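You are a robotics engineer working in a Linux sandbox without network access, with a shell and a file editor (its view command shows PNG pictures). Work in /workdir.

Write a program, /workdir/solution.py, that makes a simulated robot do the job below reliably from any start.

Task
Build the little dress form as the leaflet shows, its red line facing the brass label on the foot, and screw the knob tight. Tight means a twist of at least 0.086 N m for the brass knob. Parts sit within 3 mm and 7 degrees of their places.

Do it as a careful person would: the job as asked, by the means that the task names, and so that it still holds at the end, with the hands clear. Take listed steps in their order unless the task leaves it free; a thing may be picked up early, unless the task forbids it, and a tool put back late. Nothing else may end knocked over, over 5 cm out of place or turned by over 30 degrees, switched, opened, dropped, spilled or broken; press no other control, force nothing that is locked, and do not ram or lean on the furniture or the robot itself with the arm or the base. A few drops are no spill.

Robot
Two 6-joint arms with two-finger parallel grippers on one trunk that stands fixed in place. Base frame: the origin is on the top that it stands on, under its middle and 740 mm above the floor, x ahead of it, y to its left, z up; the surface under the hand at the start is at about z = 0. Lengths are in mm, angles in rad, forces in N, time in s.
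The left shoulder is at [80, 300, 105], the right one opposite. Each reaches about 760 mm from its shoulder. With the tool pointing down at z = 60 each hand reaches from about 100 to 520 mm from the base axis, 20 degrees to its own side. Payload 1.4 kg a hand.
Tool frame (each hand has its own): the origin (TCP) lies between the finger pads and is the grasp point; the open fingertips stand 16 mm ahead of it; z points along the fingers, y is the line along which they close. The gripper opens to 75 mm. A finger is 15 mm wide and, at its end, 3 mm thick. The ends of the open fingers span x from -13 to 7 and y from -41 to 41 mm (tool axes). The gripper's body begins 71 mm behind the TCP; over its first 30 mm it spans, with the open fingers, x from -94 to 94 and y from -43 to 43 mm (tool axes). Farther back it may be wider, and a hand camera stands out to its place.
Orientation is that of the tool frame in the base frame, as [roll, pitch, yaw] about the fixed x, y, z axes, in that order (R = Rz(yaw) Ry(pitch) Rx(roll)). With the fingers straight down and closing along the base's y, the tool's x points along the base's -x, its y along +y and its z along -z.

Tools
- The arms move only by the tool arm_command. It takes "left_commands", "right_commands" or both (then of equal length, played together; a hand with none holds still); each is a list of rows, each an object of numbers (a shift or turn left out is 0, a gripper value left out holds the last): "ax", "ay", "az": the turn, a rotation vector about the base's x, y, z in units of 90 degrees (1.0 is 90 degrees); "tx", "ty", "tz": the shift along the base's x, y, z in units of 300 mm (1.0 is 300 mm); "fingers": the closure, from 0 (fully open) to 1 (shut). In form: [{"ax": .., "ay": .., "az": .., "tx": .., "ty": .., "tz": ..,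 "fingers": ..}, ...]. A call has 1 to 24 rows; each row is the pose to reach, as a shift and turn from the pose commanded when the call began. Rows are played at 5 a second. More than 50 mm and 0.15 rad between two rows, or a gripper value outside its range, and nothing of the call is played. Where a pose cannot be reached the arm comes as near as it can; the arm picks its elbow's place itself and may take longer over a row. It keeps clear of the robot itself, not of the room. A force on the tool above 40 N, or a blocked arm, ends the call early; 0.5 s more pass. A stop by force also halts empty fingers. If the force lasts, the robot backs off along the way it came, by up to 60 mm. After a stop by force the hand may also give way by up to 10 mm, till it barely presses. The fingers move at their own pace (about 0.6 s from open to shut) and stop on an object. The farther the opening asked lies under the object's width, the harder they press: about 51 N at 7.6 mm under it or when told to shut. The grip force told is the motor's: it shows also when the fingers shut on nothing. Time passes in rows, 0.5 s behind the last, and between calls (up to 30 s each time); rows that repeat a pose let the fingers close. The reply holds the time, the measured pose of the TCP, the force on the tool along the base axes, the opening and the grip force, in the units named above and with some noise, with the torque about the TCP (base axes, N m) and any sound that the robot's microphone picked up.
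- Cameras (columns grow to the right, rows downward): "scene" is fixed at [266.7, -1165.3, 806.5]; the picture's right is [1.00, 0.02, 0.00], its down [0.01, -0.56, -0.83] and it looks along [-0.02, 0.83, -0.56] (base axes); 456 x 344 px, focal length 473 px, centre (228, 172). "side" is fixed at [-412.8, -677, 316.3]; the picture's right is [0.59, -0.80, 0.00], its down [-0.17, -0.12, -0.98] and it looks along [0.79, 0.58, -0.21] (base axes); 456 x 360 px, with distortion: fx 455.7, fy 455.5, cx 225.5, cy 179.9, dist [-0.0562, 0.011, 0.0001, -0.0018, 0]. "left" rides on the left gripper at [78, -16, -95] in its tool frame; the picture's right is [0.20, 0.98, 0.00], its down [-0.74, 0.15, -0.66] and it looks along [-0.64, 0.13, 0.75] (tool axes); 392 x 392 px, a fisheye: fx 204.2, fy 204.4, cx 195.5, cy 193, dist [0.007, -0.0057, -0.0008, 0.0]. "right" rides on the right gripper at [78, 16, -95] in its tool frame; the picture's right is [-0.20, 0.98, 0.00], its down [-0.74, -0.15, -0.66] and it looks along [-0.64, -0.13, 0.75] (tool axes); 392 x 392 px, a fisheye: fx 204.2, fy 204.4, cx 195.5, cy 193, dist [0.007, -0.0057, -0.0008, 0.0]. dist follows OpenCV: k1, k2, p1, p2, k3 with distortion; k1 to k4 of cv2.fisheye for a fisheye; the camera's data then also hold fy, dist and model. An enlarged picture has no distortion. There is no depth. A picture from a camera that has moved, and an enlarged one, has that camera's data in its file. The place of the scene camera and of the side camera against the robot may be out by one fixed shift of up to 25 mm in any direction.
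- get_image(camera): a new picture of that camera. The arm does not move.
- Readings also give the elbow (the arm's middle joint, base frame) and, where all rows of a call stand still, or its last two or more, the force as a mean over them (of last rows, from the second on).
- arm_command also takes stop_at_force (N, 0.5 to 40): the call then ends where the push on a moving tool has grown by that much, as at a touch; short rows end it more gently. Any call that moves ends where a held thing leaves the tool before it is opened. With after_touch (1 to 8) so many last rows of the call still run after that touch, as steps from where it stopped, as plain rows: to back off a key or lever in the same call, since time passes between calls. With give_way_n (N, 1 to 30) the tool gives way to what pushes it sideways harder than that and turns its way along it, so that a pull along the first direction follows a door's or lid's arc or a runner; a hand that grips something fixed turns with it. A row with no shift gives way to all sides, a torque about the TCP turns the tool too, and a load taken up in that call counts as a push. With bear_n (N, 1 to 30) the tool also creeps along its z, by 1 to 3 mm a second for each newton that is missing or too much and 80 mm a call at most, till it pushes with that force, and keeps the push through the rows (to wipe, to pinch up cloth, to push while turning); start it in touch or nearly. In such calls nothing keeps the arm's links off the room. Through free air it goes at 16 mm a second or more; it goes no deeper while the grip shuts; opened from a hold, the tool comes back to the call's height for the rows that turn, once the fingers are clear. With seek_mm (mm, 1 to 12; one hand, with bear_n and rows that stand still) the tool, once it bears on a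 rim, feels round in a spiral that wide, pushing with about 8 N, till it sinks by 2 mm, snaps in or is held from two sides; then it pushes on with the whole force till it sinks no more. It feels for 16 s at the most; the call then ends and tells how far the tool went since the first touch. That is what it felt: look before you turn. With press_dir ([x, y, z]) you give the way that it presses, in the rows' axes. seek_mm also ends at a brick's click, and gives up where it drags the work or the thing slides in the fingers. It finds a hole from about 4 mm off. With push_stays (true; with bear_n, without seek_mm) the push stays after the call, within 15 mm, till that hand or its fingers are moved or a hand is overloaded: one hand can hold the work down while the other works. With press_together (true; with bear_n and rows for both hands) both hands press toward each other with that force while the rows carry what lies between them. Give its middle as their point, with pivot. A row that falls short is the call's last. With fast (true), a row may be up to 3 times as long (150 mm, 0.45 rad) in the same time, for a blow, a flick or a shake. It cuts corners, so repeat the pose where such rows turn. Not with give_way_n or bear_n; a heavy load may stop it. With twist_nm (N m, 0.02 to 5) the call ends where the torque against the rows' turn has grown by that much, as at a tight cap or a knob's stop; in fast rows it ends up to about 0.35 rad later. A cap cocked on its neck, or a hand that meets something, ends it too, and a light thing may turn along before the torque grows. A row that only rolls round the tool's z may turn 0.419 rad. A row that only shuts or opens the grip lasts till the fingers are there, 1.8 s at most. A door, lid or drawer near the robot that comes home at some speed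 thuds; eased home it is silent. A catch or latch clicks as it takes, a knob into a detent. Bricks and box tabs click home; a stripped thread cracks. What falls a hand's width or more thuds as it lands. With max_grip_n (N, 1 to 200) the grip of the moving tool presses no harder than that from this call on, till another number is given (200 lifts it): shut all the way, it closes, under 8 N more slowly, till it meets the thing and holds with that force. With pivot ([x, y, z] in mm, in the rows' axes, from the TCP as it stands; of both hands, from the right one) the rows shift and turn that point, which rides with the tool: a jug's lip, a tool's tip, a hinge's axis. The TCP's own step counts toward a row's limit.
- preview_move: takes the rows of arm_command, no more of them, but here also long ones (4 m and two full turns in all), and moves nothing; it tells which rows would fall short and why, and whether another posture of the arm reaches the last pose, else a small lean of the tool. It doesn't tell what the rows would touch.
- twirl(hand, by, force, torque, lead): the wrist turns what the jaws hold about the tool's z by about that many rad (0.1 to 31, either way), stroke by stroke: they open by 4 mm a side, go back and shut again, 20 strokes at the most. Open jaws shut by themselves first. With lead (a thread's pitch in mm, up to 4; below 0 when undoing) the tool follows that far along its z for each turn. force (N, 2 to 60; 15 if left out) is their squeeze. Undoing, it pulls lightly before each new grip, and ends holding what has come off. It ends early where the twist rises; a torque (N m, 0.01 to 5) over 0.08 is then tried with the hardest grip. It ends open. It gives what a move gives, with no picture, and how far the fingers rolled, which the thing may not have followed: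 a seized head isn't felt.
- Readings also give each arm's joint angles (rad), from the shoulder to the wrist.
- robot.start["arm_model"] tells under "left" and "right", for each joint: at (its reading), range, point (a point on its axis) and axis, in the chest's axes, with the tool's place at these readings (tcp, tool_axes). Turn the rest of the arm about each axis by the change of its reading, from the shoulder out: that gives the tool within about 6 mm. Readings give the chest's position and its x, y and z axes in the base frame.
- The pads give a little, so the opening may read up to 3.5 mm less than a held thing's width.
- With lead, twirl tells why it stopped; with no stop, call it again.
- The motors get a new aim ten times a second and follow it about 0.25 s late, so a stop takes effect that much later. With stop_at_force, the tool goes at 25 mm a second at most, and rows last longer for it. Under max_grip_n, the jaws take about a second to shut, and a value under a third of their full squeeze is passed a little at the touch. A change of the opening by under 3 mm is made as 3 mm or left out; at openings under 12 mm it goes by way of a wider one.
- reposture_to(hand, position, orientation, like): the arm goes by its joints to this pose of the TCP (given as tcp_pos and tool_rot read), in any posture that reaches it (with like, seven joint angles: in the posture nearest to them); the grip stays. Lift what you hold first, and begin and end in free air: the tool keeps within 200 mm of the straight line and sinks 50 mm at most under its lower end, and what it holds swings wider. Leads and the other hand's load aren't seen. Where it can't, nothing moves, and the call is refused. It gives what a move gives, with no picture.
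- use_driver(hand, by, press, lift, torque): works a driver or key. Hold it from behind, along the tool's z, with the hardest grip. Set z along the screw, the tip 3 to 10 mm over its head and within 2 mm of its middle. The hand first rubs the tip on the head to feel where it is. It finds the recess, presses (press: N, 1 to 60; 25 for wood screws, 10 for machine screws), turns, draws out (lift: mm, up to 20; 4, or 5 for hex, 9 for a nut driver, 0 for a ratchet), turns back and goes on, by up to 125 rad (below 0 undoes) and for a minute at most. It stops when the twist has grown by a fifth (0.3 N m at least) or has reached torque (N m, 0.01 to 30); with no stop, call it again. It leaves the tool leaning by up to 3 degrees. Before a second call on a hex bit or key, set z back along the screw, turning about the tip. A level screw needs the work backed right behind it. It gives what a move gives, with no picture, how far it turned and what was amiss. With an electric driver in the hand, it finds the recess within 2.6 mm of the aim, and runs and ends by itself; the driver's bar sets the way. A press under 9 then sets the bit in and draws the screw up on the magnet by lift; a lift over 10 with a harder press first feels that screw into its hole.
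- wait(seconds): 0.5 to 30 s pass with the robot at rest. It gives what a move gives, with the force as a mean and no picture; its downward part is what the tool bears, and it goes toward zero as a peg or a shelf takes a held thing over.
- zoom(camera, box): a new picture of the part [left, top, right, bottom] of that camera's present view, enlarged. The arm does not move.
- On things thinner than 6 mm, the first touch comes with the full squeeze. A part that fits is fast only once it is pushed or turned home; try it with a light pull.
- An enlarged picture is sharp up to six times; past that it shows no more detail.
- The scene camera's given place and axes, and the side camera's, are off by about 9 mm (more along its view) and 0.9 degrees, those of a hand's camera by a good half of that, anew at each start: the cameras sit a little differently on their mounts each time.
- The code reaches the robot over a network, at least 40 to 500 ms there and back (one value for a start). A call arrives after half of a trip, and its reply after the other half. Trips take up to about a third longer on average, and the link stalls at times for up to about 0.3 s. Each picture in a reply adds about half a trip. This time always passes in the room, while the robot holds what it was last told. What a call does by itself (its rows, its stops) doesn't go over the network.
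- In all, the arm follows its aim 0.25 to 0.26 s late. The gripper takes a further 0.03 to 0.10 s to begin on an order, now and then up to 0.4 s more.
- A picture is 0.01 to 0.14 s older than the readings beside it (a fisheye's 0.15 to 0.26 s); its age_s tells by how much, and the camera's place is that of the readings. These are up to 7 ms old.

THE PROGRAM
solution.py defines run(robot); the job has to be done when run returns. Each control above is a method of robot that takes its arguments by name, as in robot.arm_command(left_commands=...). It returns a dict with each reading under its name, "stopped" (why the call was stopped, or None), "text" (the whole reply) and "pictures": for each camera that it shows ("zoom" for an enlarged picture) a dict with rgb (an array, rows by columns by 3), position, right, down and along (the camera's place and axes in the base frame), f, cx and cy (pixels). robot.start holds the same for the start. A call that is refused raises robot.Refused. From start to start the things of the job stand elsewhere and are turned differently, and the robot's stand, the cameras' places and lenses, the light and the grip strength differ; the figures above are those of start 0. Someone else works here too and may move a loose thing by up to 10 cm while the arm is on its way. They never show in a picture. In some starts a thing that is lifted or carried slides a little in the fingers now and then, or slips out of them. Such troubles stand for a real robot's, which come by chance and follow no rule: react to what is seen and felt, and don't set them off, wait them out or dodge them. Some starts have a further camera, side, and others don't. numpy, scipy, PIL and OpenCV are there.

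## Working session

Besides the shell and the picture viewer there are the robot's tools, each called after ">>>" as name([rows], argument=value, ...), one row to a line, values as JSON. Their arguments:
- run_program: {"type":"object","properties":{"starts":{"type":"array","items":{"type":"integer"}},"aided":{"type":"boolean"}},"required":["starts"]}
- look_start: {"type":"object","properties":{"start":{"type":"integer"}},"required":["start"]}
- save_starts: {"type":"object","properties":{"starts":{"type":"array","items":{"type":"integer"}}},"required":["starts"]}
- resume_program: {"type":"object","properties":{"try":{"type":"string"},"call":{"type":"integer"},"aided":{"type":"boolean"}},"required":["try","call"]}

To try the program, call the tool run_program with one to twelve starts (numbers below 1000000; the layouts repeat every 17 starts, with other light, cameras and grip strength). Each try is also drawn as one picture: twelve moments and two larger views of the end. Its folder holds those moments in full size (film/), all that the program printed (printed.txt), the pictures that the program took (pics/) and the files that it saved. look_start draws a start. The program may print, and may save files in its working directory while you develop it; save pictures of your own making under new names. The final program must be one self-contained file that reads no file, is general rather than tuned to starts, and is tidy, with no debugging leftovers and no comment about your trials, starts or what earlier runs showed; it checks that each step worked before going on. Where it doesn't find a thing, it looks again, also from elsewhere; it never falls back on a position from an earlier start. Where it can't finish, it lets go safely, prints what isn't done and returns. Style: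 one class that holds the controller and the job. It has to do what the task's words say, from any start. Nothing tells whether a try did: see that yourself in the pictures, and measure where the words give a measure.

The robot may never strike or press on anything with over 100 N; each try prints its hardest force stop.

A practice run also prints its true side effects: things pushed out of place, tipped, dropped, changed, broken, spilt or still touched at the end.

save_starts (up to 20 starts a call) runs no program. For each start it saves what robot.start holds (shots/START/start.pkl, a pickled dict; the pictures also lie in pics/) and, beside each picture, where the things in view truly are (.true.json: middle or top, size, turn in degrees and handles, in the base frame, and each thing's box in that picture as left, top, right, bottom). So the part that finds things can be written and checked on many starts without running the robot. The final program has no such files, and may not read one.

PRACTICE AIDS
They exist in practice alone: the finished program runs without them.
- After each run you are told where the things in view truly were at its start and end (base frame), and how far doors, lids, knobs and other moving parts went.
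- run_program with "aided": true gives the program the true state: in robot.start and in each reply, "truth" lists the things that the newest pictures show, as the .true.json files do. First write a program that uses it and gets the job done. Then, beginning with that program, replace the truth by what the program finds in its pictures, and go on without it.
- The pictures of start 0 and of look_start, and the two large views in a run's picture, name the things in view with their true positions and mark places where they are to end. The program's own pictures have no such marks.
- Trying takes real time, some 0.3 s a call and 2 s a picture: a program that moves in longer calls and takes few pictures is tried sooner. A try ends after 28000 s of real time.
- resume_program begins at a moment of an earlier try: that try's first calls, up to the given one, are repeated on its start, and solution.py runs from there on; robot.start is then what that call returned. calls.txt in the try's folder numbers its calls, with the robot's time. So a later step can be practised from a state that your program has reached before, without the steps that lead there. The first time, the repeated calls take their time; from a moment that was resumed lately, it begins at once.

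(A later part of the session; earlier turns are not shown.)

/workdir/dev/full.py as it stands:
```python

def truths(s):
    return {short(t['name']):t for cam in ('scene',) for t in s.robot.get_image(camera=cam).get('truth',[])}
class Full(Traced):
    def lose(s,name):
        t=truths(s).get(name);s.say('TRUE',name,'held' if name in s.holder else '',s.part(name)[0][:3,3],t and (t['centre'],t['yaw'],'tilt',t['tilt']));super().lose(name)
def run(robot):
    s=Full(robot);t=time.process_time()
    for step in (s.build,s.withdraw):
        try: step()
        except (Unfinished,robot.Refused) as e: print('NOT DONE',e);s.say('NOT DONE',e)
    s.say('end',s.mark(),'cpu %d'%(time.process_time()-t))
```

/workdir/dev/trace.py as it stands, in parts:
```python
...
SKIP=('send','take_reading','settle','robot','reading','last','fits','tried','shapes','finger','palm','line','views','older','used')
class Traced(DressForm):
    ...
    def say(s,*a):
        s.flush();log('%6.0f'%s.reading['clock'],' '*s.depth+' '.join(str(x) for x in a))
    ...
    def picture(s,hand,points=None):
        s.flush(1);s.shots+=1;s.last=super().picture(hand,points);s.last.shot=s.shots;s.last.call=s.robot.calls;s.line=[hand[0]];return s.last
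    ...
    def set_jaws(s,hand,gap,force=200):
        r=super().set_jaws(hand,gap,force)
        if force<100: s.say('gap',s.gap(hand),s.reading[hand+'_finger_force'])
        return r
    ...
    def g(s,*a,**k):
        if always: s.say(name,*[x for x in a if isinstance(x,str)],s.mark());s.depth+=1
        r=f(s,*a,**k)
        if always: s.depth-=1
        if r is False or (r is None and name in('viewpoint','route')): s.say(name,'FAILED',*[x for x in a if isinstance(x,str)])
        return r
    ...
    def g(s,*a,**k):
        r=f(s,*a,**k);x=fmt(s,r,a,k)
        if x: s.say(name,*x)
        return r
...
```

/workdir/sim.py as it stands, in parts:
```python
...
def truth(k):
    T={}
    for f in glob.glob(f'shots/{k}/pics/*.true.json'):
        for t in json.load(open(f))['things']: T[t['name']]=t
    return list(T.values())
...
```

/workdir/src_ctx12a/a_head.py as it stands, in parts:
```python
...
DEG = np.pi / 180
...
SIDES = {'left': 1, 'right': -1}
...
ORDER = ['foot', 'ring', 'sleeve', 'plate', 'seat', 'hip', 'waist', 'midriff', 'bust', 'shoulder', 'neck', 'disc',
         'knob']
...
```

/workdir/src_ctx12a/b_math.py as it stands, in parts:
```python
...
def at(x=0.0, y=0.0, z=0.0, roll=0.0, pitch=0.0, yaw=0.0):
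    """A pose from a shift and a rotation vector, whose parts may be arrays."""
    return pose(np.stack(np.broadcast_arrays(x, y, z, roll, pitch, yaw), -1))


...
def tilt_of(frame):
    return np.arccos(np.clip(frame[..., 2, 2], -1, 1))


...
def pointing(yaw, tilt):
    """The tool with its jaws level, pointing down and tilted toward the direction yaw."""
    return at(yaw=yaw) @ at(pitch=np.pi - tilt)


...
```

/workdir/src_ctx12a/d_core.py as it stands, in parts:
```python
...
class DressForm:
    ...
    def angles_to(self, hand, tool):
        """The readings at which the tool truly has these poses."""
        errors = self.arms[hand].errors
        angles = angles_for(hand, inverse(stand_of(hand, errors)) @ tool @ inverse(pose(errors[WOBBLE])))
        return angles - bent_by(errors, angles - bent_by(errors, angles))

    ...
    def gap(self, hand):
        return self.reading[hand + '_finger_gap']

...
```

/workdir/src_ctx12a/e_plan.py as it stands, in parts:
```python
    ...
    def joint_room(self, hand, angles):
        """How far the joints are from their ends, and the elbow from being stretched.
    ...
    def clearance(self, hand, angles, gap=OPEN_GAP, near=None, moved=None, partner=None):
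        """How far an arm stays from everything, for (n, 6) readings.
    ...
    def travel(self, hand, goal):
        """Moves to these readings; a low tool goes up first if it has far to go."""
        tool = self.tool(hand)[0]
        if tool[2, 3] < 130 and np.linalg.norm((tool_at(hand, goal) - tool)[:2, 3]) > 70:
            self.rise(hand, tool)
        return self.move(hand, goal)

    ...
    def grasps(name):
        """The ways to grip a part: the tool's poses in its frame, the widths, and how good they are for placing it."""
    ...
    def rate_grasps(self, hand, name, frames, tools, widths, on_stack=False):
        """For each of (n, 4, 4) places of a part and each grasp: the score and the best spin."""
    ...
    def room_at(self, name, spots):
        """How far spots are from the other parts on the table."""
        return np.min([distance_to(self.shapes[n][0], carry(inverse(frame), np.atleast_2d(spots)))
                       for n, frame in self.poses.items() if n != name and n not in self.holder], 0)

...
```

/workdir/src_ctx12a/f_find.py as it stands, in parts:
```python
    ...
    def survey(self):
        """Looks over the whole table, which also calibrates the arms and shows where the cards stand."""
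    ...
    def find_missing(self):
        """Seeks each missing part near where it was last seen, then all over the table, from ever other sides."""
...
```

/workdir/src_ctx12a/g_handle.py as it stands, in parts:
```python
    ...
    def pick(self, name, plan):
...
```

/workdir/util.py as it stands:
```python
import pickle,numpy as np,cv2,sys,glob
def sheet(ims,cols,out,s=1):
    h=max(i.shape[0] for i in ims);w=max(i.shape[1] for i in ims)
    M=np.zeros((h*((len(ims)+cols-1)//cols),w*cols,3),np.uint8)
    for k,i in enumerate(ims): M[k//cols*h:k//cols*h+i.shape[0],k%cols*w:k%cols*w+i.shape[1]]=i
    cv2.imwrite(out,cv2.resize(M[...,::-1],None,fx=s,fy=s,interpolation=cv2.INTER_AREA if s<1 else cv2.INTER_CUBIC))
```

>>> run_program(starts=[72,73,74,76,77,78,80,81,83,84,85,86], aided=true)

```text
start 72: the program ran to its end; ended at 1712 s after 1207 calls; force stops 0; side effects: none; picture: runs/061_start72/film.png
truly, at the start (base frame, mm): iron foot middle [407.0, 90.0, 42.0], turned 19.0 degrees; felt ring middle [147.0, 117.0, 9.0], turned -154.0 degrees; turned sleeve middle [151.0, 285.0, 18.0], turned 150.0 degrees; oval plate middle [277.0, -310.0, 11.0], turned -59.0 degrees; seat section middle [306.0, 466.0, 18.0], turned -7.0 degrees; hip section middle [422.0, -250.0, 19.0], turned 178.0 degrees; waist section middle [314.0, 335.0, 18.0], turned 41.0 degrees; midriff section middle [267.0, -198.0, 18.0], turned 110.0 degrees; bust section middle [255.0, 191.0, 20.0], turned -88.0 degrees; shoulder section middle [281.0, -68.0, 36.0], turned -16.0 degrees; neck section middle [236.0, 18.0, 9.0], turned 104.0 degrees; neck disc middle [121.0, 450.0, 5.0], turned 112.0 degrees; brass knob middle [181.0, -111.0, 11.0], turned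 -153.0 degrees; leaflet middle [613.0, 392.0, 133.0], turned -88.0 degrees; figure card middle [625.0, -128.0, 120.0], turned -90.0 degrees
truly, at the end (base frame, mm): iron foot middle [407.0, 90.0, 42.0], turned 19.0 degrees; felt ring middle [408.0, 91.0, 29.0], turned -179.0 degrees; turned sleeve middle [408.0, 90.0, 56.0], turned -24.0 degrees; oval plate middle [408.0, 90.0, 85.0], turned 18.0 degrees; seat section middle [407.0, 92.0, 104.0], turned 17.0 degrees; hip section middle [407.0, 92.0, 131.0], turned 14.0 degrees; waist section middle [407.0, 91.0, 158.0], turned 17.0 degrees; midriff section middle [407.0, 90.0, 184.0], turned 16.0 degrees; bust section middle [408.0, 88.0, 212.0], turned 17.0 degrees; shoulder section middle [408.0, 89.0, 258.0], turned 18.0 degrees; neck section middle [407.0, 91.0, 262.0], turned 140.0 degrees; neck disc middle [406.0, 90.0, 276.0], turned 59.0 degrees; brass knob middle [407.0, 90.0, 295.0], turned -147.0 degrees

start 73: the program ran to its end; ended at 1932 s after 1398 calls; force stops 0; side effects: none; picture: runs/061_start73/film.png
truly, at the start (base frame, mm): iron foot middle [440.0, -38.0, 42.0], turned -46.0 degrees; felt ring middle [194.0, -282.0, 9.0], turned -102.0 degrees; turned sleeve middle [135.0, 182.0, 18.0], turned -23.0 degrees; oval plate middle [159.0, -116.0, 11.0], turned -134.0 degrees; seat section middle [299.0, 393.0, 18.0], turned 83.0 degrees; hip section middle [601.0, -390.0, 19.0], turned -168.0 degrees; waist section middle [445.0, 163.0, 18.0], turned -65.0 degrees; midriff section middle [429.0, -223.0, 18.0], turned 180.0 degrees; bust section middle [330.0, 254.0, 20.0], turned -43.0 degrees; shoulder section middle [244.0, 116.0, 36.0], turned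 -145.0 degrees; neck section middle [279.0, -73.0, 9.0], turned -85.0 degrees; neck disc middle [332.0, 134.0, 5.0], turned 148.0 degrees; brass knob middle [481.0, -310.0, 11.0], turned 143.0 degrees; leaflet middle [649.0, 311.0, 133.0], turned -91.0 degrees; figure card middle [654.0, -206.0, 120.0], turned -91.0 degrees
truly, at the end (base frame, mm): iron foot middle [440.0, -38.0, 42.0], turned -46.0 degrees; felt ring middle [441.0, -38.0, 29.0], turned 32.0 degrees; turned sleeve middle [440.0, -38.0, 56.0], turned -50.0 degrees; oval plate middle [440.0, -38.0, 85.0], turned -46.0 degrees; seat section middle [441.0, -37.0, 104.0], turned -45.0 degrees; hip section middle [441.0, -37.0, 131.0], turned -47.0 degrees; waist section middle [441.0, -37.0, 158.0], turned -46.0 degrees; midriff section middle [439.0, -39.0, 184.0], turned -48.0 degrees; bust section middle [438.0, -40.0, 212.0], turned -47.0 degrees; shoulder section middle [438.0, -40.0, 258.0], turned -47.0 degrees; neck section middle [440.0, -38.0, 262.0], turned -99.0 degrees; neck disc middle [440.0, -39.0, 276.0], turned 124.0 degrees; brass knob middle [440.0, -38.0, 295.0], turned 175.0 degrees

start 74: the program ran to its end; ended at 2446 s after 1517 calls; force stops 0; side effects: none; picture: runs/061_start74/film.png
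truly, at the start (base frame, mm): iron foot middle [185.0, 157.0, 42.0], turned -109.0 degrees; felt ring middle [450.0, -308.0, 9.0], turned 133.0 degrees; turned sleeve middle [338.0, 217.0, 18.0], turned -93.0 degrees; oval plate middle [404.0, 91.0, 11.0], turned 40.0 degrees; seat section middle [486.0, 369.0, 18.0], turned 82.0 degrees; hip section middle [411.0, -23.0, 19.0], turned 135.0 degrees; waist section middle [564.0, 42.0, 18.0], turned 160.0 degrees; midriff section middle [333.0, -195.0, 18.0], turned 159.0 degrees; bust section middle [415.0, 519.0, 20.0], turned -153.0 degrees; shoulder section middle [166.0, -152.0, 36.0], turned -78.0 degrees; neck section middle [314.0, 66.0, 9.0], turned -23.0 degrees; neck disc middle [206.0, 315.0, 5.0], turned 23.0 degrees; brass knob middle [385.0, 236.0, 11.0], turned 5.0 degrees; leaflet middle [661.0, 441.0, 133.0], turned -90.0 degrees; figure card middle [668.0, -138.0, 120.0], turned -93.0 degrees
truly, at the end (base frame, mm): iron foot middle [185.0, 157.0, 42.0], turned -109.0 degrees; felt ring middle [185.0, 158.0, 29.0], turned -169.0 degrees; turned sleeve middle [185.0, 157.0, 56.0], turned -109.0 degrees; oval plate middle [185.0, 157.0, 85.0], turned 71.0 degrees; seat section middle [187.0, 157.0, 104.0], turned -109.0 degrees; hip section middle [187.0, 157.0, 131.0], turned -111.0 degrees; waist section middle [186.0, 157.0, 158.0], turned -111.0 degrees; midriff section middle [184.0, 157.0, 184.0], turned -111.0 degrees; bust section middle [182.0, 158.0, 212.0], turned -111.0 degrees; shoulder section middle [183.0, 158.0, 258.0], turned -110.0 degrees; neck section middle [185.0, 156.0, 262.0], turned 22.0 degrees; neck disc middle [184.0, 157.0, 276.0], turned 22.0 degrees; brass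 knob middle [185.0, 157.0, 295.0], turned -102.0 degrees

start 76: the program ran to its end; ended at 1910 s after 1383 calls; force stops 0; side effects: none; picture: runs/061_start76/film.png
truly, at the start (base frame, mm): iron foot middle [401.0, 4.0, 42.0], turned -15.0 degrees; felt ring middle [181.0, 41.0, 9.0], turned 29.0 degrees; turned sleeve middle [143.0, 381.0, 18.0], turned 102.0 degrees; oval plate middle [293.0, -266.0, 11.0], turned 88.0 degrees; seat section middle [447.0, 481.0, 18.0], turned -51.0 degrees; hip section middle [445.0, -144.0, 19.0], turned -36.0 degrees; waist section middle [472.0, 236.0, 18.0], turned -173.0 degrees; midriff section middle [205.0, -212.0, 18.0], turned -100.0 degrees; bust section middle [575.0, 90.0, 20.0], turned -172.0 degrees; shoulder section middle [236.0, 183.0, 36.0], turned -178.0 degrees; neck section middle [342.0, 401.0, 9.0], turned -161.0 degrees; neck disc middle [252.0, 468.0, 5.0], turned -81.0 degrees; brass knob middle [317.0, 193.0, 11.0], turned 154.0 degrees; leaflet middle [644.0, 445.0, 133.0], turned -92.0 degrees; figure card middle [662.0, -143.0, 120.0], turned -93.0 degrees
truly, at the end (base frame, mm): iron foot middle [401.0, 4.0, 42.0], turned -15.0 degrees; felt ring middle [401.0, 4.0, 29.0], turned 40.0 degrees; turned sleeve middle [401.0, 4.0, 56.0], turned -176.0 degrees; oval plate middle [401.0, 5.0, 85.0], turned -16.0 degrees; seat section middle [401.0, 7.0, 104.0], turned -16.0 degrees; hip section middle [401.0, 7.0, 131.0], turned -18.0 degrees; waist section middle [401.0, 6.0, 158.0], turned -18.0 degrees; midriff section middle [400.0, 4.0, 184.0], turned -17.0 degrees; bust section middle [399.0, 2.0, 212.0], turned -16.0 degrees; shoulder section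 middle [400.0, 2.0, 258.0], turned -15.0 degrees; neck section middle [400.0, 5.0, 262.0], turned 145.0 degrees; neck disc middle [400.0, 4.0, 276.0], turned -75.0 degrees; brass knob middle [400.0, 4.0, 295.0], turned 114.0 degrees

start 77: the program ran to its end; ended at 2018 s after 1243 calls; force stops 0; side effects: none; picture: runs/061_start77/film.png
truly, at the start (base frame, mm): iron foot middle [318.0, -103.0, 42.0], turned 5.0 degrees; felt ring middle [149.0, -372.0, 9.0], turned -1.0 degrees; turned sleeve middle [430.0, -61.0, 18.0], turned 61.0 degrees; oval plate middle [453.0, -164.0, 11.0], turned -78.0 degrees; seat section middle [344.0, 318.0, 18.0], turned 79.0 degrees; hip section middle [502.0, -285.0, 19.0], turned 102.0 degrees; waist section middle [342.0, 209.0, 18.0], turned 164.0 degrees; midriff section middle [420.0, -469.0, 18.0], turned 27.0 degrees; bust section middle [119.0, 146.0, 20.0], turned 149.0 degrees; shoulder section middle [379.0, -303.0, 36.0], turned -97.0 degrees; neck section middle [161.0, -55.0, 9.0], turned 106.0 degrees; neck disc middle [330.0, 34.0, 5.0], turned 172.0 degrees; brass knob middle [393.0, 107.0, 11.0], turned -86.0 degrees; leaflet middle [653.0, 226.0, 133.0], turned -90.0 degrees; figure card middle [658.0, -186.0, 120.0], turned -86.0 degrees
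truly, at the end (base frame, mm): iron foot middle [318.0, -103.0, 42.0], turned 5.0 degrees; felt ring middle [318.0, -103.0, 29.0], turned 118.0 degrees; turned sleeve middle [319.0, -102.0, 56.0], turned 57.0 degrees; oval plate middle [318.0, -102.0, 85.0], turned -175.0 degrees; seat section middle [318.0, -100.0, 104.0], turned 3.0 degrees; hip section middle [318.0, -100.0, 131.0], turned 1.0 degrees; waist section middle [318.0, -101.0, 158.0], turned 3.0 degrees; midriff section middle [317.0, -103.0, 184.0], turned 5.0 degrees; bust section middle [318.0, -105.0, 212.0], turned 5.0 degrees; shoulder section middle [317.0, -104.0, 258.0], turned 5.0 degrees; neck section middle [317.0, -103.0, 262.0], turned 52.0 degrees; neck disc middle [316.0, -103.0, 276.0], turned 178.0 degrees; brass knob middle [317.0, -102.0, 295.0], turned 93.0 degrees

start 78: the program ran to its end; ended at 2412 s after 1490 calls; force stops 0; side effects: none; picture: runs/061_start78/film.png
truly, at the start (base frame, mm): iron foot middle [134.0, 128.0, 42.0], turned -157.0 degrees; felt ring middle [330.0, -180.0, 9.0], turned -92.0 degrees; turned sleeve middle [267.0, 74.0, 18.0], turned -105.0 degrees; oval plate middle [372.0, -41.0, 11.0], turned -35.0 degrees; seat section middle [244.0, 582.0, 18.0], turned -34.0 degrees; hip section middle [438.0, -158.0, 19.0], turned -77.0 degrees; waist section middle [273.0, 269.0, 18.0], turned -77.0 degrees; midriff section middle [342.0, 110.0, 18.0], turned 116.0 degrees; bust section middle [421.0, 450.0, 20.0], turned 180.0 degrees; shoulder section middle [182.0, -29.0, 36.0], turned -55.0 degrees; neck section middle [424.0, 114.0, 9.0], turned -75.0 degrees; neck disc middle [160.0, 255.0, 5.0], turned -74.0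 degrees; brass knob middle [482.0, 83.0, 11.0], turned -145.0 degrees; leaflet middle [609.0, 470.0, 133.0], turned -90.0 degrees; figure card middle [620.0, -58.0, 120.0], turned -90.0 degrees
truly, at the end (base frame, mm): iron foot middle [134.0, 128.0, 42.0], turned -158.0 degrees; felt ring middle [135.0, 128.0, 29.0], turned -37.0 degrees; turned sleeve middle [134.0, 128.0, 56.0], turned -63.0 degrees; oval plate middle [134.0, 128.0, 85.0], turned 23.0 degrees; seat section middle [135.0, 126.0, 104.0], turned -156.0 degrees; hip section middle [135.0, 126.0, 131.0], turned -158.0 degrees; waist section middle [134.0, 127.0, 158.0], turned -158.0 degrees; midriff section middle [133.0, 129.0, 184.0], turned -159.0 degrees; bust section middle [132.0, 131.0, 212.0], turned -159.0 degrees; shoulder section middle [132.0, 130.0, 258.0], turned -158.0 degrees; neck section middle [133.0, 128.0, 262.0], turned -111.0 degrees; neck disc middle [134.0, 128.0, 276.0], turned -95.0 degrees; brass knob middle [133.0, 128.0, 295.0], turned -137.0 degrees

start 80: the program ran to its end; ended at 2133 s after 1278 calls; force stops 0; side effects: none; picture: runs/061_start80/film.png
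truly, at the start (base frame, mm): iron foot middle [184.0, -38.0, 42.0], turned 40.0 degrees; felt ring middle [399.0, -31.0, 9.0], turned 1.0 degrees; turned sleeve middle [241.0, 135.0, 18.0], turned 38.0 degrees; oval plate middle [31.0, -118.0, 11.0], turned 101.0 degrees; seat section middle [241.0, 423.0, 18.0], turned -95.0 degrees; hip section middle [177.0, -370.0, 19.0], turned 145.0 degrees; waist section middle [340.0, 207.0, 18.0], turned -132.0 degrees; midriff section middle [362.0, -274.0, 18.0], turned 52.0 degrees; bust section middle [335.0, 328.0, 20.0], turned -118.0 degrees; shoulder section middle [204.0, -184.0, 36.0], turned 9.0 degrees; neck section middle [105.0, 144.0, 9.0], turned -83.0 degrees; neck disc middle [334.0, 96.0, 5.0], turned 69.0 degrees; brass knob middle [386.0, -115.0, 11.0], turned 68.0 degrees; leaflet middle [559.0, 320.0, 133.0], turned -90.0 degrees; figure card middle [567.0, -195.0, 120.0], turned -92.0 degrees
truly, at the end (base frame, mm): iron foot middle [184.0, -38.0, 42.0], turned 40.0 degrees; felt ring middle [184.0, -38.0, 29.0], turned -17.0 degrees; turned sleeve middle [185.0, -38.0, 56.0], turned 24.0 degrees; oval plate middle [184.0, -38.0, 85.0], turned -137.0 degrees; seat section middle [182.0, -37.0, 104.0], turned 43.0 degrees; hip section middle [182.0, -37.0, 131.0], turned 41.0 degrees; waist section middle [183.0, -37.0, 158.0], turned 39.0 degrees; midriff section middle [185.0, -39.0, 184.0], turned 39.0 degrees; bust section middle [186.0, -40.0, 212.0], turned 39.0 degrees; shoulder section middle [186.0, -39.0, 258.0], turned 38.0 degrees; neck section middle [185.0, -38.0, 262.0], turned -121.0 degrees; neck disc middle [184.0, -38.0, 276.0], turned 100.0 degrees; brass knob middle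 [185.0, -37.0, 295.0], turned 81.0 degrees

start 81: the program ran to its end; ended at 1958 s after 1326 calls; force stops 0; side effects: none; picture: runs/061_start81/film.png
truly, at the start (base frame, mm): iron foot middle [298.0, 233.0, 42.0], turned -90.0 degrees; felt ring middle [233.0, 15.0, 9.0], turned -71.0 degrees; turned sleeve middle [459.0, 181.0, 18.0], turned 88.0 degrees; oval plate middle [402.0, 84.0, 11.0], turned 103.0 degrees; seat section middle [361.0, 446.0, 18.0], turned -113.0 degrees; hip section middle [132.0, 43.0, 19.0], turned 32.0 degrees; waist section middle [483.0, 303.0, 18.0], turned 51.0 degrees; midriff section middle [260.0, -226.0, 18.0], turned -131.0 degrees; bust section middle [482.0, 444.0, 20.0], turned -92.0 degrees; shoulder section middle [487.0, -88.0, 36.0], turned 2.0 degrees; neck section middle [309.0, 338.0, 9.0], turned 100.0 degrees; neck disc middle [198.0, 313.0, 5.0], turned 162.0 degrees; brass knob middle [510.0, 85.0, 11.0], turned 115.0 degrees; leaflet middle [659.0, 420.0, 133.0], turned -90.0 degrees; figure card middle [668.0, -142.0, 120.0], turned -93.0 degrees
truly, at the end (base frame, mm): iron foot middle [298.0, 233.0, 42.0], turned -90.0 degrees; felt ring middle [298.0, 232.0, 29.0], turned -26.0 degrees; turned sleeve middle [297.0, 233.0, 56.0], turned 86.0 degrees; oval plate middle [297.0, 232.0, 85.0], turned 90.0 degrees; seat section middle [299.0, 232.0, 104.0], turned -91.0 degrees; hip section middle [299.0, 232.0, 131.0], turned -93.0 degrees; waist section middle [298.0, 232.0, 158.0], turned -91.0 degrees; midriff section middle [296.0, 232.0, 184.0], turned -90.0 degrees; bust section middle [294.0, 232.0, 212.0], turned -89.0 degrees; shoulder section middle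 [296.0, 232.0, 258.0], turned -89.0 degrees; neck section middle [297.0, 232.0, 262.0], turned 133.0 degrees; neck disc middle [297.0, 232.0, 276.0], turned 101.0 degrees; brass knob middle [298.0, 232.0, 295.0], turned 162.0 degrees

start 83: the program ran to its end; ended at 1800 s after 1341 calls; force stops 0; side effects: none; picture: runs/061_start83/film.png
truly, at the start (base frame, mm): iron foot middle [274.0, 119.0, 42.0], turned -2.0 degrees; felt ring middle [117.0, 68.0, 9.0], turned 39.0 degrees; turned sleeve middle [452.0, 278.0, 18.0], turned 31.0 degrees; oval plate middle [446.0, -287.0, 11.0], turned -118.0 degrees; seat section middle [336.0, 309.0, 18.0], turned -57.0 degrees; hip section middle [301.0, -14.0, 19.0], turned -163.0 degrees; waist section middle [424.0, -26.0, 18.0], turned -179.0 degrees; midriff section middle [229.0, -156.0, 18.0], turned 15.0 degrees; bust section middle [408.0, 437.0, 20.0], turned -94.0 degrees; shoulder section middle [217.0, -359.0, 36.0], turned 6.0 degrees; neck section middle [205.0, 13.0, 9.0], turned 135.0 degrees; neck disc middle [439.0, 129.0, 5.0], turned -165.0 degrees; brass knob middle [329.0, -89.0, 11.0], turned -165.0 degrees; leaflet middle [605.0, 363.0, 133.0], turned -90.0 degrees; figure card middle [611.0, -60.0, 120.0], turned -86.0 degrees
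truly, at the end (base frame, mm): iron foot middle [274.0, 119.0, 42.0], turned -2.0 degrees; felt ring middle [274.0, 119.0, 29.0], turned 31.0 degrees; turned sleeve middle [274.0, 119.0, 56.0], turned -5.0 degrees; oval plate middle [274.0, 118.0, 85.0], turned 178.0 degrees; seat section middle [274.0, 120.0, 104.0], turned -2.0 degrees; hip section middle [274.0, 120.0, 131.0], turned -4.0 degrees; waist section middle [274.0, 119.0, 158.0], turned -2.0 degrees; midriff section middle [274.0, 117.0, 184.0], turned -2.0 degrees; bust section middle [274.0, 114.0, 212.0], turned -1.0 degrees; shoulder section middle [275.0, 115.0, 258.0], turned -1.0 degrees; neck section middle [275.0, 118.0, 262.0], turned 165.0 degrees; neck disc middle [275.0, 117.0, 276.0], turned -34.0 degrees; brass knob middle [275.0, 117.0, 295.0], turned -132.0 degrees

start 84: the program ran to its end; ended at 1193 s after 721 calls; force stops 0; side effects: none; picture: runs/061_start84/film.png
truly, at the start (base frame, mm): iron foot middle [377.0, 244.0, 42.0], turned 0.0 degrees; felt ring middle [473.0, -82.0, 9.0], turned -11.0 degrees; turned sleeve middle [431.0, 485.0, 18.0], turned 114.0 degrees; oval plate middle [416.0, -207.0, 11.0], turned -91.0 degrees; seat section middle [218.0, 269.0, 18.0], turned 9.0 degrees; hip section middle [342.0, 98.0, 19.0], turned -167.0 degrees; waist section middle [455.0, 38.0, 18.0], turned 56.0 degrees; midriff section middle [163.0, -89.0, 18.0], turned -19.0 degrees; bust section middle [502.0, 241.0, 20.0], turned 127.0 degrees; shoulder section middle [209.0, 123.0, 36.0], turned -169.0 degrees; neck section middle [532.0, 121.0, 9.0], turned 60.0 degrees; neck disc middle [324.0, 365.0, 5.0], turned -75.0 degrees; brass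 knob middle [386.0, -70.0, 11.0], turned -138.0 degrees; leaflet middle [663.0, 401.0, 133.0], turned -89.0 degrees; figure card middle [650.0, -97.0, 120.0], turned -97.0 degrees
truly, at the end (base frame, mm): iron foot middle [377.0, 244.0, 42.0], turned 0.0 degrees; felt ring middle [378.0, 243.0, 29.0], turned 18.0 degrees; turned sleeve middle [378.0, 243.0, 56.0], turned 63.0 degrees; oval plate middle [253.0, -212.0, 11.0], turned -46.0 degrees; seat section middle [218.0, 269.0, 18.0], turned 9.0 degrees; hip section middle [342.0, 98.0, 19.0], turned -167.0 degrees; waist section middle [455.0, 38.0, 18.0], turned 56.0 degrees; midriff section middle [163.0, -89.0, 18.0], turned -19.0 degrees; bust section middle [502.0, 241.0, 20.0], turned 127.0 degrees; shoulder section middle [209.0, 123.0, 36.0], turned -169.0 degrees; neck section middle [532.0, 121.0, 9.0], turned 60.0 degrees; neck disc middle [324.0, 365.0, 5.0], turned -75.0 degrees; brass knob middle [386.0, -70.0, 11.0], turned -138.0 degrees
NOT DONE the plate does not go on

start 85: the program ran to its end; ended at 2098 s after 1298 calls; force stops 0; side effects: none; picture: runs/061_start85/film.png
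truly, at the start (base frame, mm): iron foot middle [349.0, -125.0, 42.0], turned 43.0 degrees; felt ring middle [518.0, -171.0, 9.0], turned -58.0 degrees; turned sleeve middle [225.0, -64.0, 18.0], turned 122.0 degrees; oval plate middle [243.0, 67.0, 11.0], turned -122.0 degrees; seat section middle [385.0, 365.0, 18.0], turned 20.0 degrees; hip section middle [407.0, -287.0, 19.0], turned 139.0 degrees; waist section middle [551.0, -76.0, 18.0], turned 98.0 degrees; midriff section middle [185.0, -246.0, 18.0], turned 168.0 degrees; bust section middle [465.0, 114.0, 20.0], turned -89.0 degrees; shoulder section middle [197.0, -402.0, 36.0], turned -118.0 degrees; neck section middle [334.0, 228.0, 9.0], turned 90.0 degrees; neck disc middle [510.0, 232.0, 5.0], turned 18.0 degrees; brass knob middle [377.0, -394.0, 11.0], turned -67.0 degrees; leaflet middle [655.0, 259.0, 133.0], turned -91.0 degrees; figure card middle [667.0, -283.0, 120.0], turned -93.0 degrees
truly, at the end (base frame, mm): iron foot middle [349.0, -125.0, 42.0], turned 42.0 degrees; felt ring middle [349.0, -125.0, 29.0], turned -44.0 degrees; turned sleeve middle [349.0, -125.0, 56.0], turned 84.0 degrees; oval plate middle [349.0, -124.0, 85.0], turned -138.0 degrees; seat section middle [348.0, -123.0, 104.0], turned 42.0 degrees; hip section middle [348.0, -122.0, 131.0], turned 40.0 degrees; waist section middle [348.0, -123.0, 158.0], turned 40.0 degrees; midriff section middle [349.0, -125.0, 184.0], turned 41.0 degrees; bust section middle [350.0, -126.0, 212.0], turned 43.0 degrees; shoulder section middle [349.0, -126.0, 258.0], turned 44.0 degrees; neck section middle [347.0, -124.0, 262.0], turned 54.0 degrees; neck disc middle [348.0, -125.0, 276.0], turned 22.0 degrees; brass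 knob middle [348.0, -124.0, 295.0], turned -157.0 degrees

start 86: the program ran to its end; ended at 1935 s after 1272 calls; force stops 0; side effects: none; picture: runs/061_start86/film.png
truly, at the start (base frame, mm): iron foot middle [261.0, 35.0, 42.0], turned -140.0 degrees; felt ring middle [528.0, 95.0, 9.0], turned -1.0 degrees; turned sleeve middle [250.0, 184.0, 18.0], turned -48.0 degrees; oval plate middle [228.0, -146.0, 11.0], turned -134.0 degrees; seat section middle [381.0, 430.0, 18.0], turned -6.0 degrees; hip section middle [471.0, -51.0, 19.0], turned 40.0 degrees; waist section middle [434.0, 177.0, 18.0], turned -107.0 degrees; midriff section middle [152.0, -297.0, 18.0], turned 78.0 degrees; bust section middle [328.0, 192.0, 20.0], turned 77.0 degrees; shoulder section middle [419.0, 68.0, 36.0], turned 152.0 degrees; neck section middle [242.0, 334.0, 9.0], turned 20.0 degrees; neck disc middle [392.0, 361.0, 5.0], turned -14.0 degrees; brass knob middle [381.0, -77.0, 11.0], turned 53.0 degrees; leaflet middle [633.0, 379.0, 133.0], turned -85.0 degrees; figure card middle [649.0, -138.0, 120.0], turned -99.0 degrees
truly, at the end (base frame, mm): iron foot middle [262.0, 35.0, 42.0], turned -141.0 degrees; felt ring middle [262.0, 35.0, 29.0], turned -15.0 degrees; turned sleeve middle [262.0, 35.0, 56.0], turned -80.0 degrees; oval plate middle [261.0, 35.0, 85.0], turned -142.0 degrees; seat section middle [263.0, 34.0, 104.0], turned -141.0 degrees; hip section middle [263.0, 34.0, 131.0], turned -143.0 degrees; waist section middle [263.0, 35.0, 158.0], turned -142.0 degrees; midriff section middle [262.0, 36.0, 184.0], turned -142.0 degrees; bust section middle [261.0, 37.0, 212.0], turned -142.0 degrees; shoulder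 section middle [262.0, 37.0, 258.0], turned -142.0 degrees; neck section middle [262.0, 35.0, 262.0], turned -75.0 degrees; neck disc middle [263.0, 34.0, 276.0], turned -4.0 degrees; brass knob middle [263.0, 35.0, 295.0], turned 95.0 degrees
```

```bash
cd /workdir; grep -n "plan plate" runs/061_start84/log.txt | cut -c1-150; awk '/plan plate/{n++} n>=1' runs/061_start84/log.txt | cut -c1-150 | head -120
```

```text
107:   237 plan plate #165 [ 407.69 -206.49   -0.04] right tilt 33 w 54 score 0.69 table [270. -30.]
120:   278 plan plate #190 [270. -30.   0.] left tilt 33 w 54 score 0.99 stack False
132:   324 plan plate #214 [274.87 -30.44  22.04] left tilt 141 w 54 score 0.10 hand False
   237 plan plate #165 [ 407.69 -206.49   -0.04] right tilt 33 w 54 score 0.69 table [270. -30.]
   237 pick plate #165
   245  arrive left [-6.55 -4.34  6.89]
        p062 r plat 0.95 wais 0.82 midr 0.71 hip 0.91 knob 0.80
   254  arrive right [ 6.71 -0.4   3.45]
        p063 r plat 1.00
        p064 r plat 0.99
   262  gap 53.0 28.8
       p065 r plat 0.97
   263 set_down plate #180
        p066 r midr 0.82 hip 0.88 wais 0.95 foot 0.86 shou 0.98 seat 0.80 bust 0.88 knob 1.00
        p067 r plat 0.96
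   274  press (4, 2)  7.0 [-101.53 -277.65  -73.75   -0.4    -0.2    -0.45] F [0.7, -0.5, 3.0]
   278 plan plate #190 [270. -30.   0.] left tilt 33 w 54 score 0.99 stack False
   278 pick plate #190
        p068 l hip 0.89 plat 0.96 midr 0.88 wais 0.93 knob 0.96
        p069 l plat 1.00
        p070 l plat 1.00
   306  gap 53.0 28.4
   307  TRUE plate held [269.5  -28.33  39.18] ([277.0, -32.0, 12.0], -59.0, 'tilt', 0)
   307  lose plate #206
   309  still_held FAILED plate
   309 pick FAILED plate
       p071 r wais 0.93 hip 0.91 ~foot 0.88 shou 0.99 bust 0.90 midr 0.78 seat 0.83 knob 0.78 neck 0.97
       p072 r <plat 273,-33 q1.00 t179>
   324 plan plate #214 [274.87 -30.44  22.04] left tilt 141 w 54 score 0.10 hand False
   324 pick plate #214
   336  arrive right [-7.79 -0.03  3.88]
        p073 l ~plat 0.97 hip 0.86 midr 0.90 wais 0.95 knob 0.86 neck 0.95
        p074 l plat 1.00
        p075 l plat 0.93
   353  gap 53.0 28.2
       p076 l plat 0.97
   355 hand_over plate #229
   355  meeting score 2830 w 12 tilt 39 at [390.81  95.2  178.77]
   358  arrive right [ 4.89 -5.41 -5.6 ]
        p077 l plat 0.92
   372  arrive right [ 0.37  1.87 -9.76]
        p078 l plat 0.92
        p079 r plat 0.75
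        p080 l plat 0.92
        p081 r plat 0.72
        p082 l plat 0.92
        p083 r plat 0.67
   384  gap 0.0 38.5
   395  arrive right [-4.1   6.28  7.97]
       p084 l plat 0.92
   395 put_aside plate #252
   397  arrive right [ 3.47 -5.24 -3.25]
   397  hand_over plate #253
   397   meeting score 2787 w 12 tilt 33 at [393.02  97.54 189.83]
         p085 l plat 0.91
         p086 l plat 0.92
         p087 r plat 0.75
         p088 l plat 0.92
         p089 r plat 0.73
         p090 l plat 0.93
         p091 r plat 0.69
   421   gap 0.0 34.3
   432   arrive right [-3.79  4.31  5.34]
       p092 l plat 0.92
   432 put_aside plate #275
   434  arrive right [ 3.01 -6.76 -7.74]
   434  hand_over plate #276
   434   meeting score 2829 w 12 tilt 39 at [ 298.47 -120.04  175.54]
         p093 l plat 0.92
         p094 l plat 0.92
         p095 r plat 0.75
         p096 l plat 0.91
         p097 r plat 0.69
         p098 l plat 0.93
         p099 r plat 0.68
   457   gap 0.0 33.6
       p100 l plat 0.92
   465 put_aside plate #295
   467  hand_over plate #296
   467   meeting score 2822 w 22 tilt 39 at [315.98 -93.22 172.57]
         p101 l plat 0.92
         p102 l plat 0.93
         p103 r plat 0.72
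         p104 l plat 0.92
         p105 r plat 0.72
         p106 l plat 0.92
         p107 r plat 0.70
   490   gap 0.0 34.1
       p108 l plat 0.92
   497 put_aside plate #315
   499  hand_over plate #316
   499   meeting score 2812 w 12 tilt 27 at [257.6   22.69 167.96]
         p109 l plat 0.93
         p110 l plat 0.93
         p111 r plat 0.77
         p112 l plat 0.93
         p113 r plat 0.72
         p114 l plat 0.93
         p115 r plat 0.69
   521   gap 0.0 26.8
       p116 l plat 0.93
   530 put_aside plate #334
   532  hand_over plate #335
   532   meeting score 2826 w 12 tilt 33 at [267.27  55.79 165.72]
         p117 l plat 0.91
         p118 l plat 0.93
         p119 r plat 0.75
         p120 l plat 0.92
         p121 r plat 0.72
         p122 l plat 0.92
         p123 r plat 0.68
   554   gap 0.0 34.2
       p124 l plat 0.92
   564 put_aside plate #355
   566  hand_over plate #356
   566   meeting score 2827 w 12 tilt 33 at [385.12 111.62 174.17]
         p125 l plat 0.93
         p126 l plat 0.93
         p127 r plat 0.76
         p128 l plat 0.93
         p129 r plat 0.74
         p130 l plat 0.91
         p131 r plat 0.69
```

```bash
cd /workdir; cat sh.py; python sh.py 61_84 72 74 76 79; grep -n "fit_anew" -A8 dev/*.py | head -40; ls runs/061_start84/pics | sed -n '140,150p'
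```

```text
import sys,glob,cv2
from util import sheet
ims=[];d=None
for a in sys.argv[1:]:
    if '_' in a: d='runs/%03d_start%s'%(int(a.split('_')[0]),a.split('_')[1])
    else: ims.append(cv2.imread('%s/p%03d.jpg'%(d,int(a)))[...,::-1])
sheet(ims,min(3,len(ims)) if len(ims)!=4 else 2,'v/a.png',0.66 if len(ims)>2 else 1)
dev/trace.py:122:def _fit_anew(s,name,spot,hand,picture):
dev/trace.py:123:    s.tried=[];t=DressForm.fit_anew(s,name,spot,hand,picture)
dev/trace.py-124-    if t.quality>.5: s.fits.append(t.fit)
dev/trace.py-125-    s.line.append('<%s %d,%d q%.2f t%d%s>'%(name[:4],*spot,t.quality,tilt_of(t.seed)/DEG,'L'*int(t.slack.any())));return t
dev/trace.py:126:Traced.fit_anew=_fit_anew
dev/trace.py-127-logged('map_table',lambda s,r,a,k:[s.wall,np.array(s.cards).tolist()])
dev/trace.py-128-_move=Traced.move
dev/trace.py-129-def _move2(s,hand,goal,pace=40.):
dev/trace.py-130-    r=_move(s,hand,goal,pace)
dev/trace.py-131-    if r:
dev/trace.py-132-        e=s.arms[hand].errors;d=(true_tool(hand,s.arms[hand].angles,e)-true_tool(hand,goal,e))[:3,3]
dev/trace.py-133-        if np.linalg.norm(d)>7: s.say('arrive',hand,d)
dev/trace.py-134-    return r
206_zoom.png
211_zoom.json
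211_zoom.png
214_right.json
214_right.png
216_zoom.json
216_zoom.png
230_left.json
230_left.png
232_zoom.json
232_zoom.png
```

View /workdir/v/a.png

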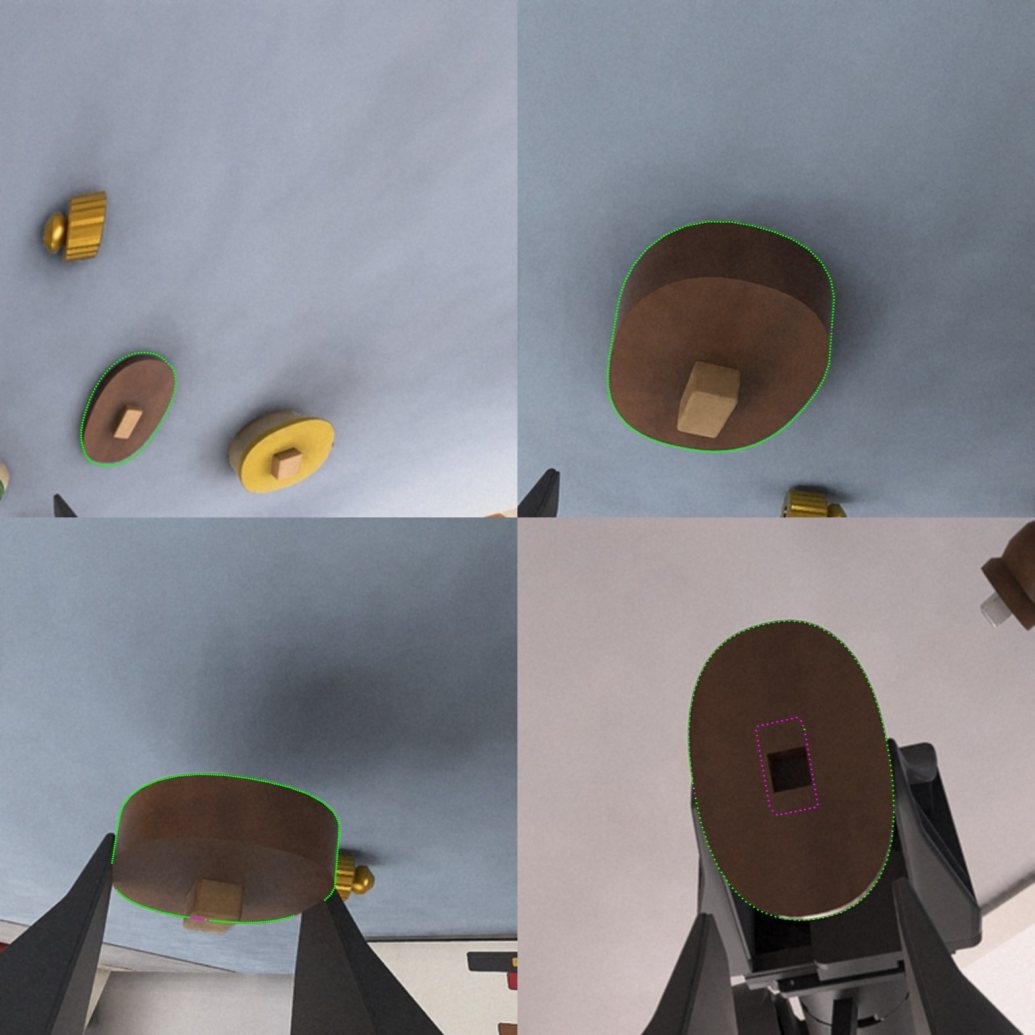

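```bash
cd /workdir; cat dev/drop.py; grep -h -o "<[a-z]* [-0-9]*,[-0-9]* q0\.[89][0-9] t[1-9][0-9]*L\?>\|<[a-z]* [-0-9]*,[-0-9]* q1.00 t[1-9][0-9]*L\?>" -r runs/*/log.txt -H | grep -v "knob.* t\(89\|90\)" | sed 's/runs.//; s/.log.txt//' | tr '\n' ' '
```

```text
class Dropper(Full):
    done=()
    def put_on(s,name):
        g=np.random.default_rng(int(s.reading['clock']*10))
        if name not in s.done and g.uniform()<.6:
            s.done+=(name,);h=s.holder[name]
            for _ in range(300):
                p=g.uniform([220,-300,110],[430,300,200])
                T=at(*p)@pointing(g.uniform(-3,3),g.uniform(0,1.3))@at(yaw=g.uniform(-2,2))
                q=s.angles_to(h,T)
                if s.room_at(name,p*[1,1,.1])>50 and np.hypot(*(p[:2]-s.poses['foot'][:2,3]))>150 and s.joint_room(h,q)>.1 and tilt_of(T@s.poses[name])>.9 and s.travel(h,q):
                    s.say('DROP',name,p,int(tilt_of(s.part(name)[0])/DEG));s.set_jaws(h,75);s.robot.wait(seconds=3);s.lose(name);return
        super().put_on(name)
def run(robot):
    s=Dropper(robot);t=time.process_time()
    try:
        s.survey()
        for _ in range(150):
            if len(s.built)<13: s.advance(ORDER[len(s.built)])
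    except (Unfinished,robot.Refused) as e: print('NOT DONE',e);s.say('NOT DONE',e)
    s.say('end',s.mark(),'cpu %d'%(time.process_time()-t))
044_start31:<midr 516,63 q0.96 t179> 045_start28:<ring 321,216 q0.99 t89> 045_start33:<wais 282,-159 q0.87 t89L> 045_start33:<bust 426,-201 q0.94 t89L> 045_start33:<shou 285,-156 q0.98 t109> 045_start33:<shou 273,-138 q1.00 t109> 045_start33:<shou 282,-135 q0.96 t109> 045_start40:<slee 504,-159 q0.99 t89> 045_start40:<hip 513,-12 q0.93 t89L> 047_start33:<shou 255,-153 q1.00 t109> 061_start84:<plat 273,-33 q1.00 t179> 
```

```bash
cd /workdir; cat dev/tools.py | head -80; sed -n 134,170p dev/trace.py
```

```text
import pickle
np.set_printoptions(precision=2, suppress=True, linewidth=200)
LONG={'iron foot':'foot','felt ring':'ring','turned sleeve':'sleeve','oval plate':'plate','neck disc':'disc','brass knob':'knob'}
def short(n): return LONG.get(n,n.split()[0])
def truth_pose(t):
    T=at(*t['centre'],yaw=t['yaw']*DEG)
    if t['name']=='brass knob': return T@at(yaw=-90*DEG)@at(roll=90*DEG)@at(z=-14)
    T[2,3]=0;return T
def save(name,rgb): cv2.imwrite(name+'.png',rgb[...,::-1])
def drawn(pic,fits,scale=2):
    im=cv2.resize(pic.rgb,None,fx=scale,fy=scale,interpolation=cv2.INTER_CUBIC)
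    for f in fits:
        if f is None: continue
        for u,w in zip(f.edges.pixel,f.trust):
            cv2.circle(im,tuple(np.round(((u+.5)*scale-.5)*16).astype(int).tolist()),14,(0,255,0) if w>.4 else (255,0,255),-1,cv2.LINE_AA,4)
    return im
def aided_init(s):
    for t in s.robot.start['truth']:
        n=short(t['name'])
        if n in ORDER: s.believe(n,truth_pose(t),[1.5,1.5,.05,.001,.001,.02] if n!='knob' else [1.5,.05,1.5,.001,.1,.001])
    for h,arm in s.arms.items():
        d=s.robot.start['pictures'][h];arm.table=np.median(log_colour(d['rgb'])[30:150,60:330].reshape(-1,3),0);arm.lens=as_picture(d,arm.table);del arm.lens.rgb,arm.lens.colour
def look_all(s,h,tag=None):
    pic=s.picture(h);F=[];out=[]
    for n in sorted(s.poses,key=lambda n:np.linalg.norm(s.in_view(n,h)[0][:3,3])/max(x.radius for x in s.shapes[n])):
        s.fit=None;r=s.measure(n,h,pic)
        if r is not None: F.append(s.fit);out.append('%s%s %.2f'%('' if r else '!',n,s.fit.quality if s.fit else -1))
    if tag: save(tag,drawn(pic,F));print(tag,' '.join(out))
    return pic
def goto(s,h,T,**k):
    q=s.angles_to(h,T)
    if room_in_joints(q)<.02: return False
    return s.follow(h,[q],**k)
def line(s,h,T,**k):
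    q=s.line_to(h,T)
    if room_in_joints(q).min()<.02: print('unreachable line',h,T[:3,3],q[-1]);return False
    return s.follow(h,q,**k)
def calib(s):
    for h in SIDES:
        s.regain(h);g=SIDES[h];look_all(s,h)
        for i,(p,yaw,tilt) in enumerate([((330,300,230),0,25),((350,150,220),-50,30),((350,380,220),40,30),((300,120,200),-20,15),((380,280,200),-80,45),((300,330,250),0,30)]):
            goto(s,h,at(p[0],p[1]*g,p[2])@pointing(yaw*DEG*g,tilt*DEG));look_all(s,h)
def box(s,n,pad=6):
    P=np.vstack([x.points for x in s.shapes[n]]);lo,hi=P.min(0)-pad,P.max(0)+pad
    return carry(s.part(n)[0],np.array([[x,y,z] for x in(lo[0],hi[0]) for y in(lo[1],hi[1]) for z in(lo[2],hi[2])]))
def hold(s,h,n,spread=(1,1,1,.02,.02,.03)):
    tool,jt=s.tool(h);part,jp=s.part(n);rel=inverse(tool)@part
    s.believe(n,rel,spread,jp-adjoint(inverse(rel))@jt);s.holder[n]=h
def letgo(s,n,spread=(1,1,1,.01,.01,.03)):
    part,jp=s.part(n);s.believe(n,part,spread,jp);del s.holder[n]
def aided_cards(s):
    s.cards=[]
    for t in s.robot.start['truth']:
        if t['size'][0]>200:
            w=t['size'][0]/2
            for a in np.linspace(-w,w,5)[:-1]:
                P=carry(at(*t['centre'],yaw=t['yaw']*DEG),np.array([[a,-t['size'][1]/2,0],[a+w/2,-t['size'][1]/2,0]]));s.cards.append((P[:,0].min(),P[:,1].min(),P[:,1].max()))
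    return r
Traced.move=_move2

def _front(s,name,hand,picture):
    r=DressForm.front_shown(s,name,hand,picture)
    solid,frame,bl=s.shapes[name][0],s.in_view(name,hand)[0],s.blockers(hand,name)
    line=np.flatnonzero((solid.paints==PAINT['red'])&(np.roll(solid.paints,1)==PAINT['cream']));o=[]
    for faces in(line,line-20):
        st=s.colours_on(solid,faces,np.arange(-7,8),frame,picture,bl,.55);o+=[np.sort(st[...,2])[:,10]-st[:,3:12,2].min(1),(likeness(st,PAINT['cream'],16)>.5).sum(1)]
    e=inverse(frame)[:3,3];s.say('front',name,r,'sq %.2f d %d'%(unit(e)[1],np.linalg.norm(e)),*o);return r
Traced.front_shown=_front
logged('meeting',lambda s,r,a,k:[r and 'score %.0f w %.0f tilt %d at %s'%(r.score,r.width,180-tilt_of(r.grip)/DEG,tool_at(s.holder[a[0]],r.offer)[:3,3])])
```

```bash
cd /workdir; cat > dev/drop2.py <<'E'
class Dropper(Full):
    count=0;collect=False
    def fit_anew(s,name,spot,hand,picture):
        t=super().fit_anew(name,spot,hand,picture)
        tr=s.robot.truth.get(name)
        if s.collect and tr and np.hypot(*(np.array(tr['centre'][:2])-spot))<45:
            import zlib
            s.count+=1;d={k:v for k,v in s.__dict__.items() if k not in SKIP}
            open('case%03d.pkl'%s.count,'wb').write(zlib.compress(pickle.dumps((d,name,spot,hand,Record(**{k:v for k,v in picture.__dict__.items() if k not in('fits','line','colour')}),tr))))
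            s.say('CASE',name,'true',tr['tilt'],'fit %d %.2f'%(tilt_of(t.seed)/DEG,t.quality))
        return t
    def drop(s,name,g):
        h=s.holder[name];want=g.choice([0,1,2,2])
        for i in range(4000):
            p=g.uniform([220,-350,50],[450,350,170])
            T=at(*p)@pointing(g.uniform(-3,3),g.uniform(0,2.6))@at(yaw=g.uniform(-3,3))
            t=tilt_of(T@s.poses[name])
            if not [t<.6,.9<t<2.1,t>2.5-i/4000][want]: continue
            q=s.angles_to(h,T)
            if s.room_at(name,p*[1,1,.1])>55 and s.joint_room(h,q)>.05 and s.clearance(h,q[None],s.gap(h))[0]>10 and s.travel(h,q):
                s.say('DROP',name,p,int(t/DEG));break
        s.set_jaws(h,75);s.robot.wait(seconds=3);s.lose(name)
def run(robot):
    s=Dropper(robot);g=np.random.default_rng(int(robot.start['left_tcp_pos'][2]*10));s.keep=False;s.record=False
    try:
        s.survey();s.find_missing();s.collect=True
        for name in ['plate','neck','disc','seat','waist','midriff','hip','bust','shoulder','neck','disc','plate','ring','sleeve','knob']*2:
            try:
                s.built=ORDER[:1];gr=s.grasps(name);best=None
                for h in SIDES:
                    sc,sp=s.rate_grasps(h,name,s.poses[name][None],gr.tools,gr.widths);sc=sc[0]*(gr.worth+.2);k=sc.argmax()
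                    if best is None or sc[k]>best.score: best=Record(score=sc[k],hand=h,grip=at(yaw=sp[0,k])@gr.tools[k],width=gr.widths[k])
                if best.score>0 and s.pick(name,best): s.drop(name,g)
                for _ in range(2):
                    s.find_missing();s.lose(name)
                s.find_missing()
            except Unfinished as e:
                s.say('SKIP',e);print(e)
                break
    except (Unfinished,robot.Refused) as e: print('NOT DONE',e);s.say('NOT DONE',e)
E
./mk dev/tools.py dev/trace.py dev/full.py dev/drop2.py
```

```text
(no output)
```

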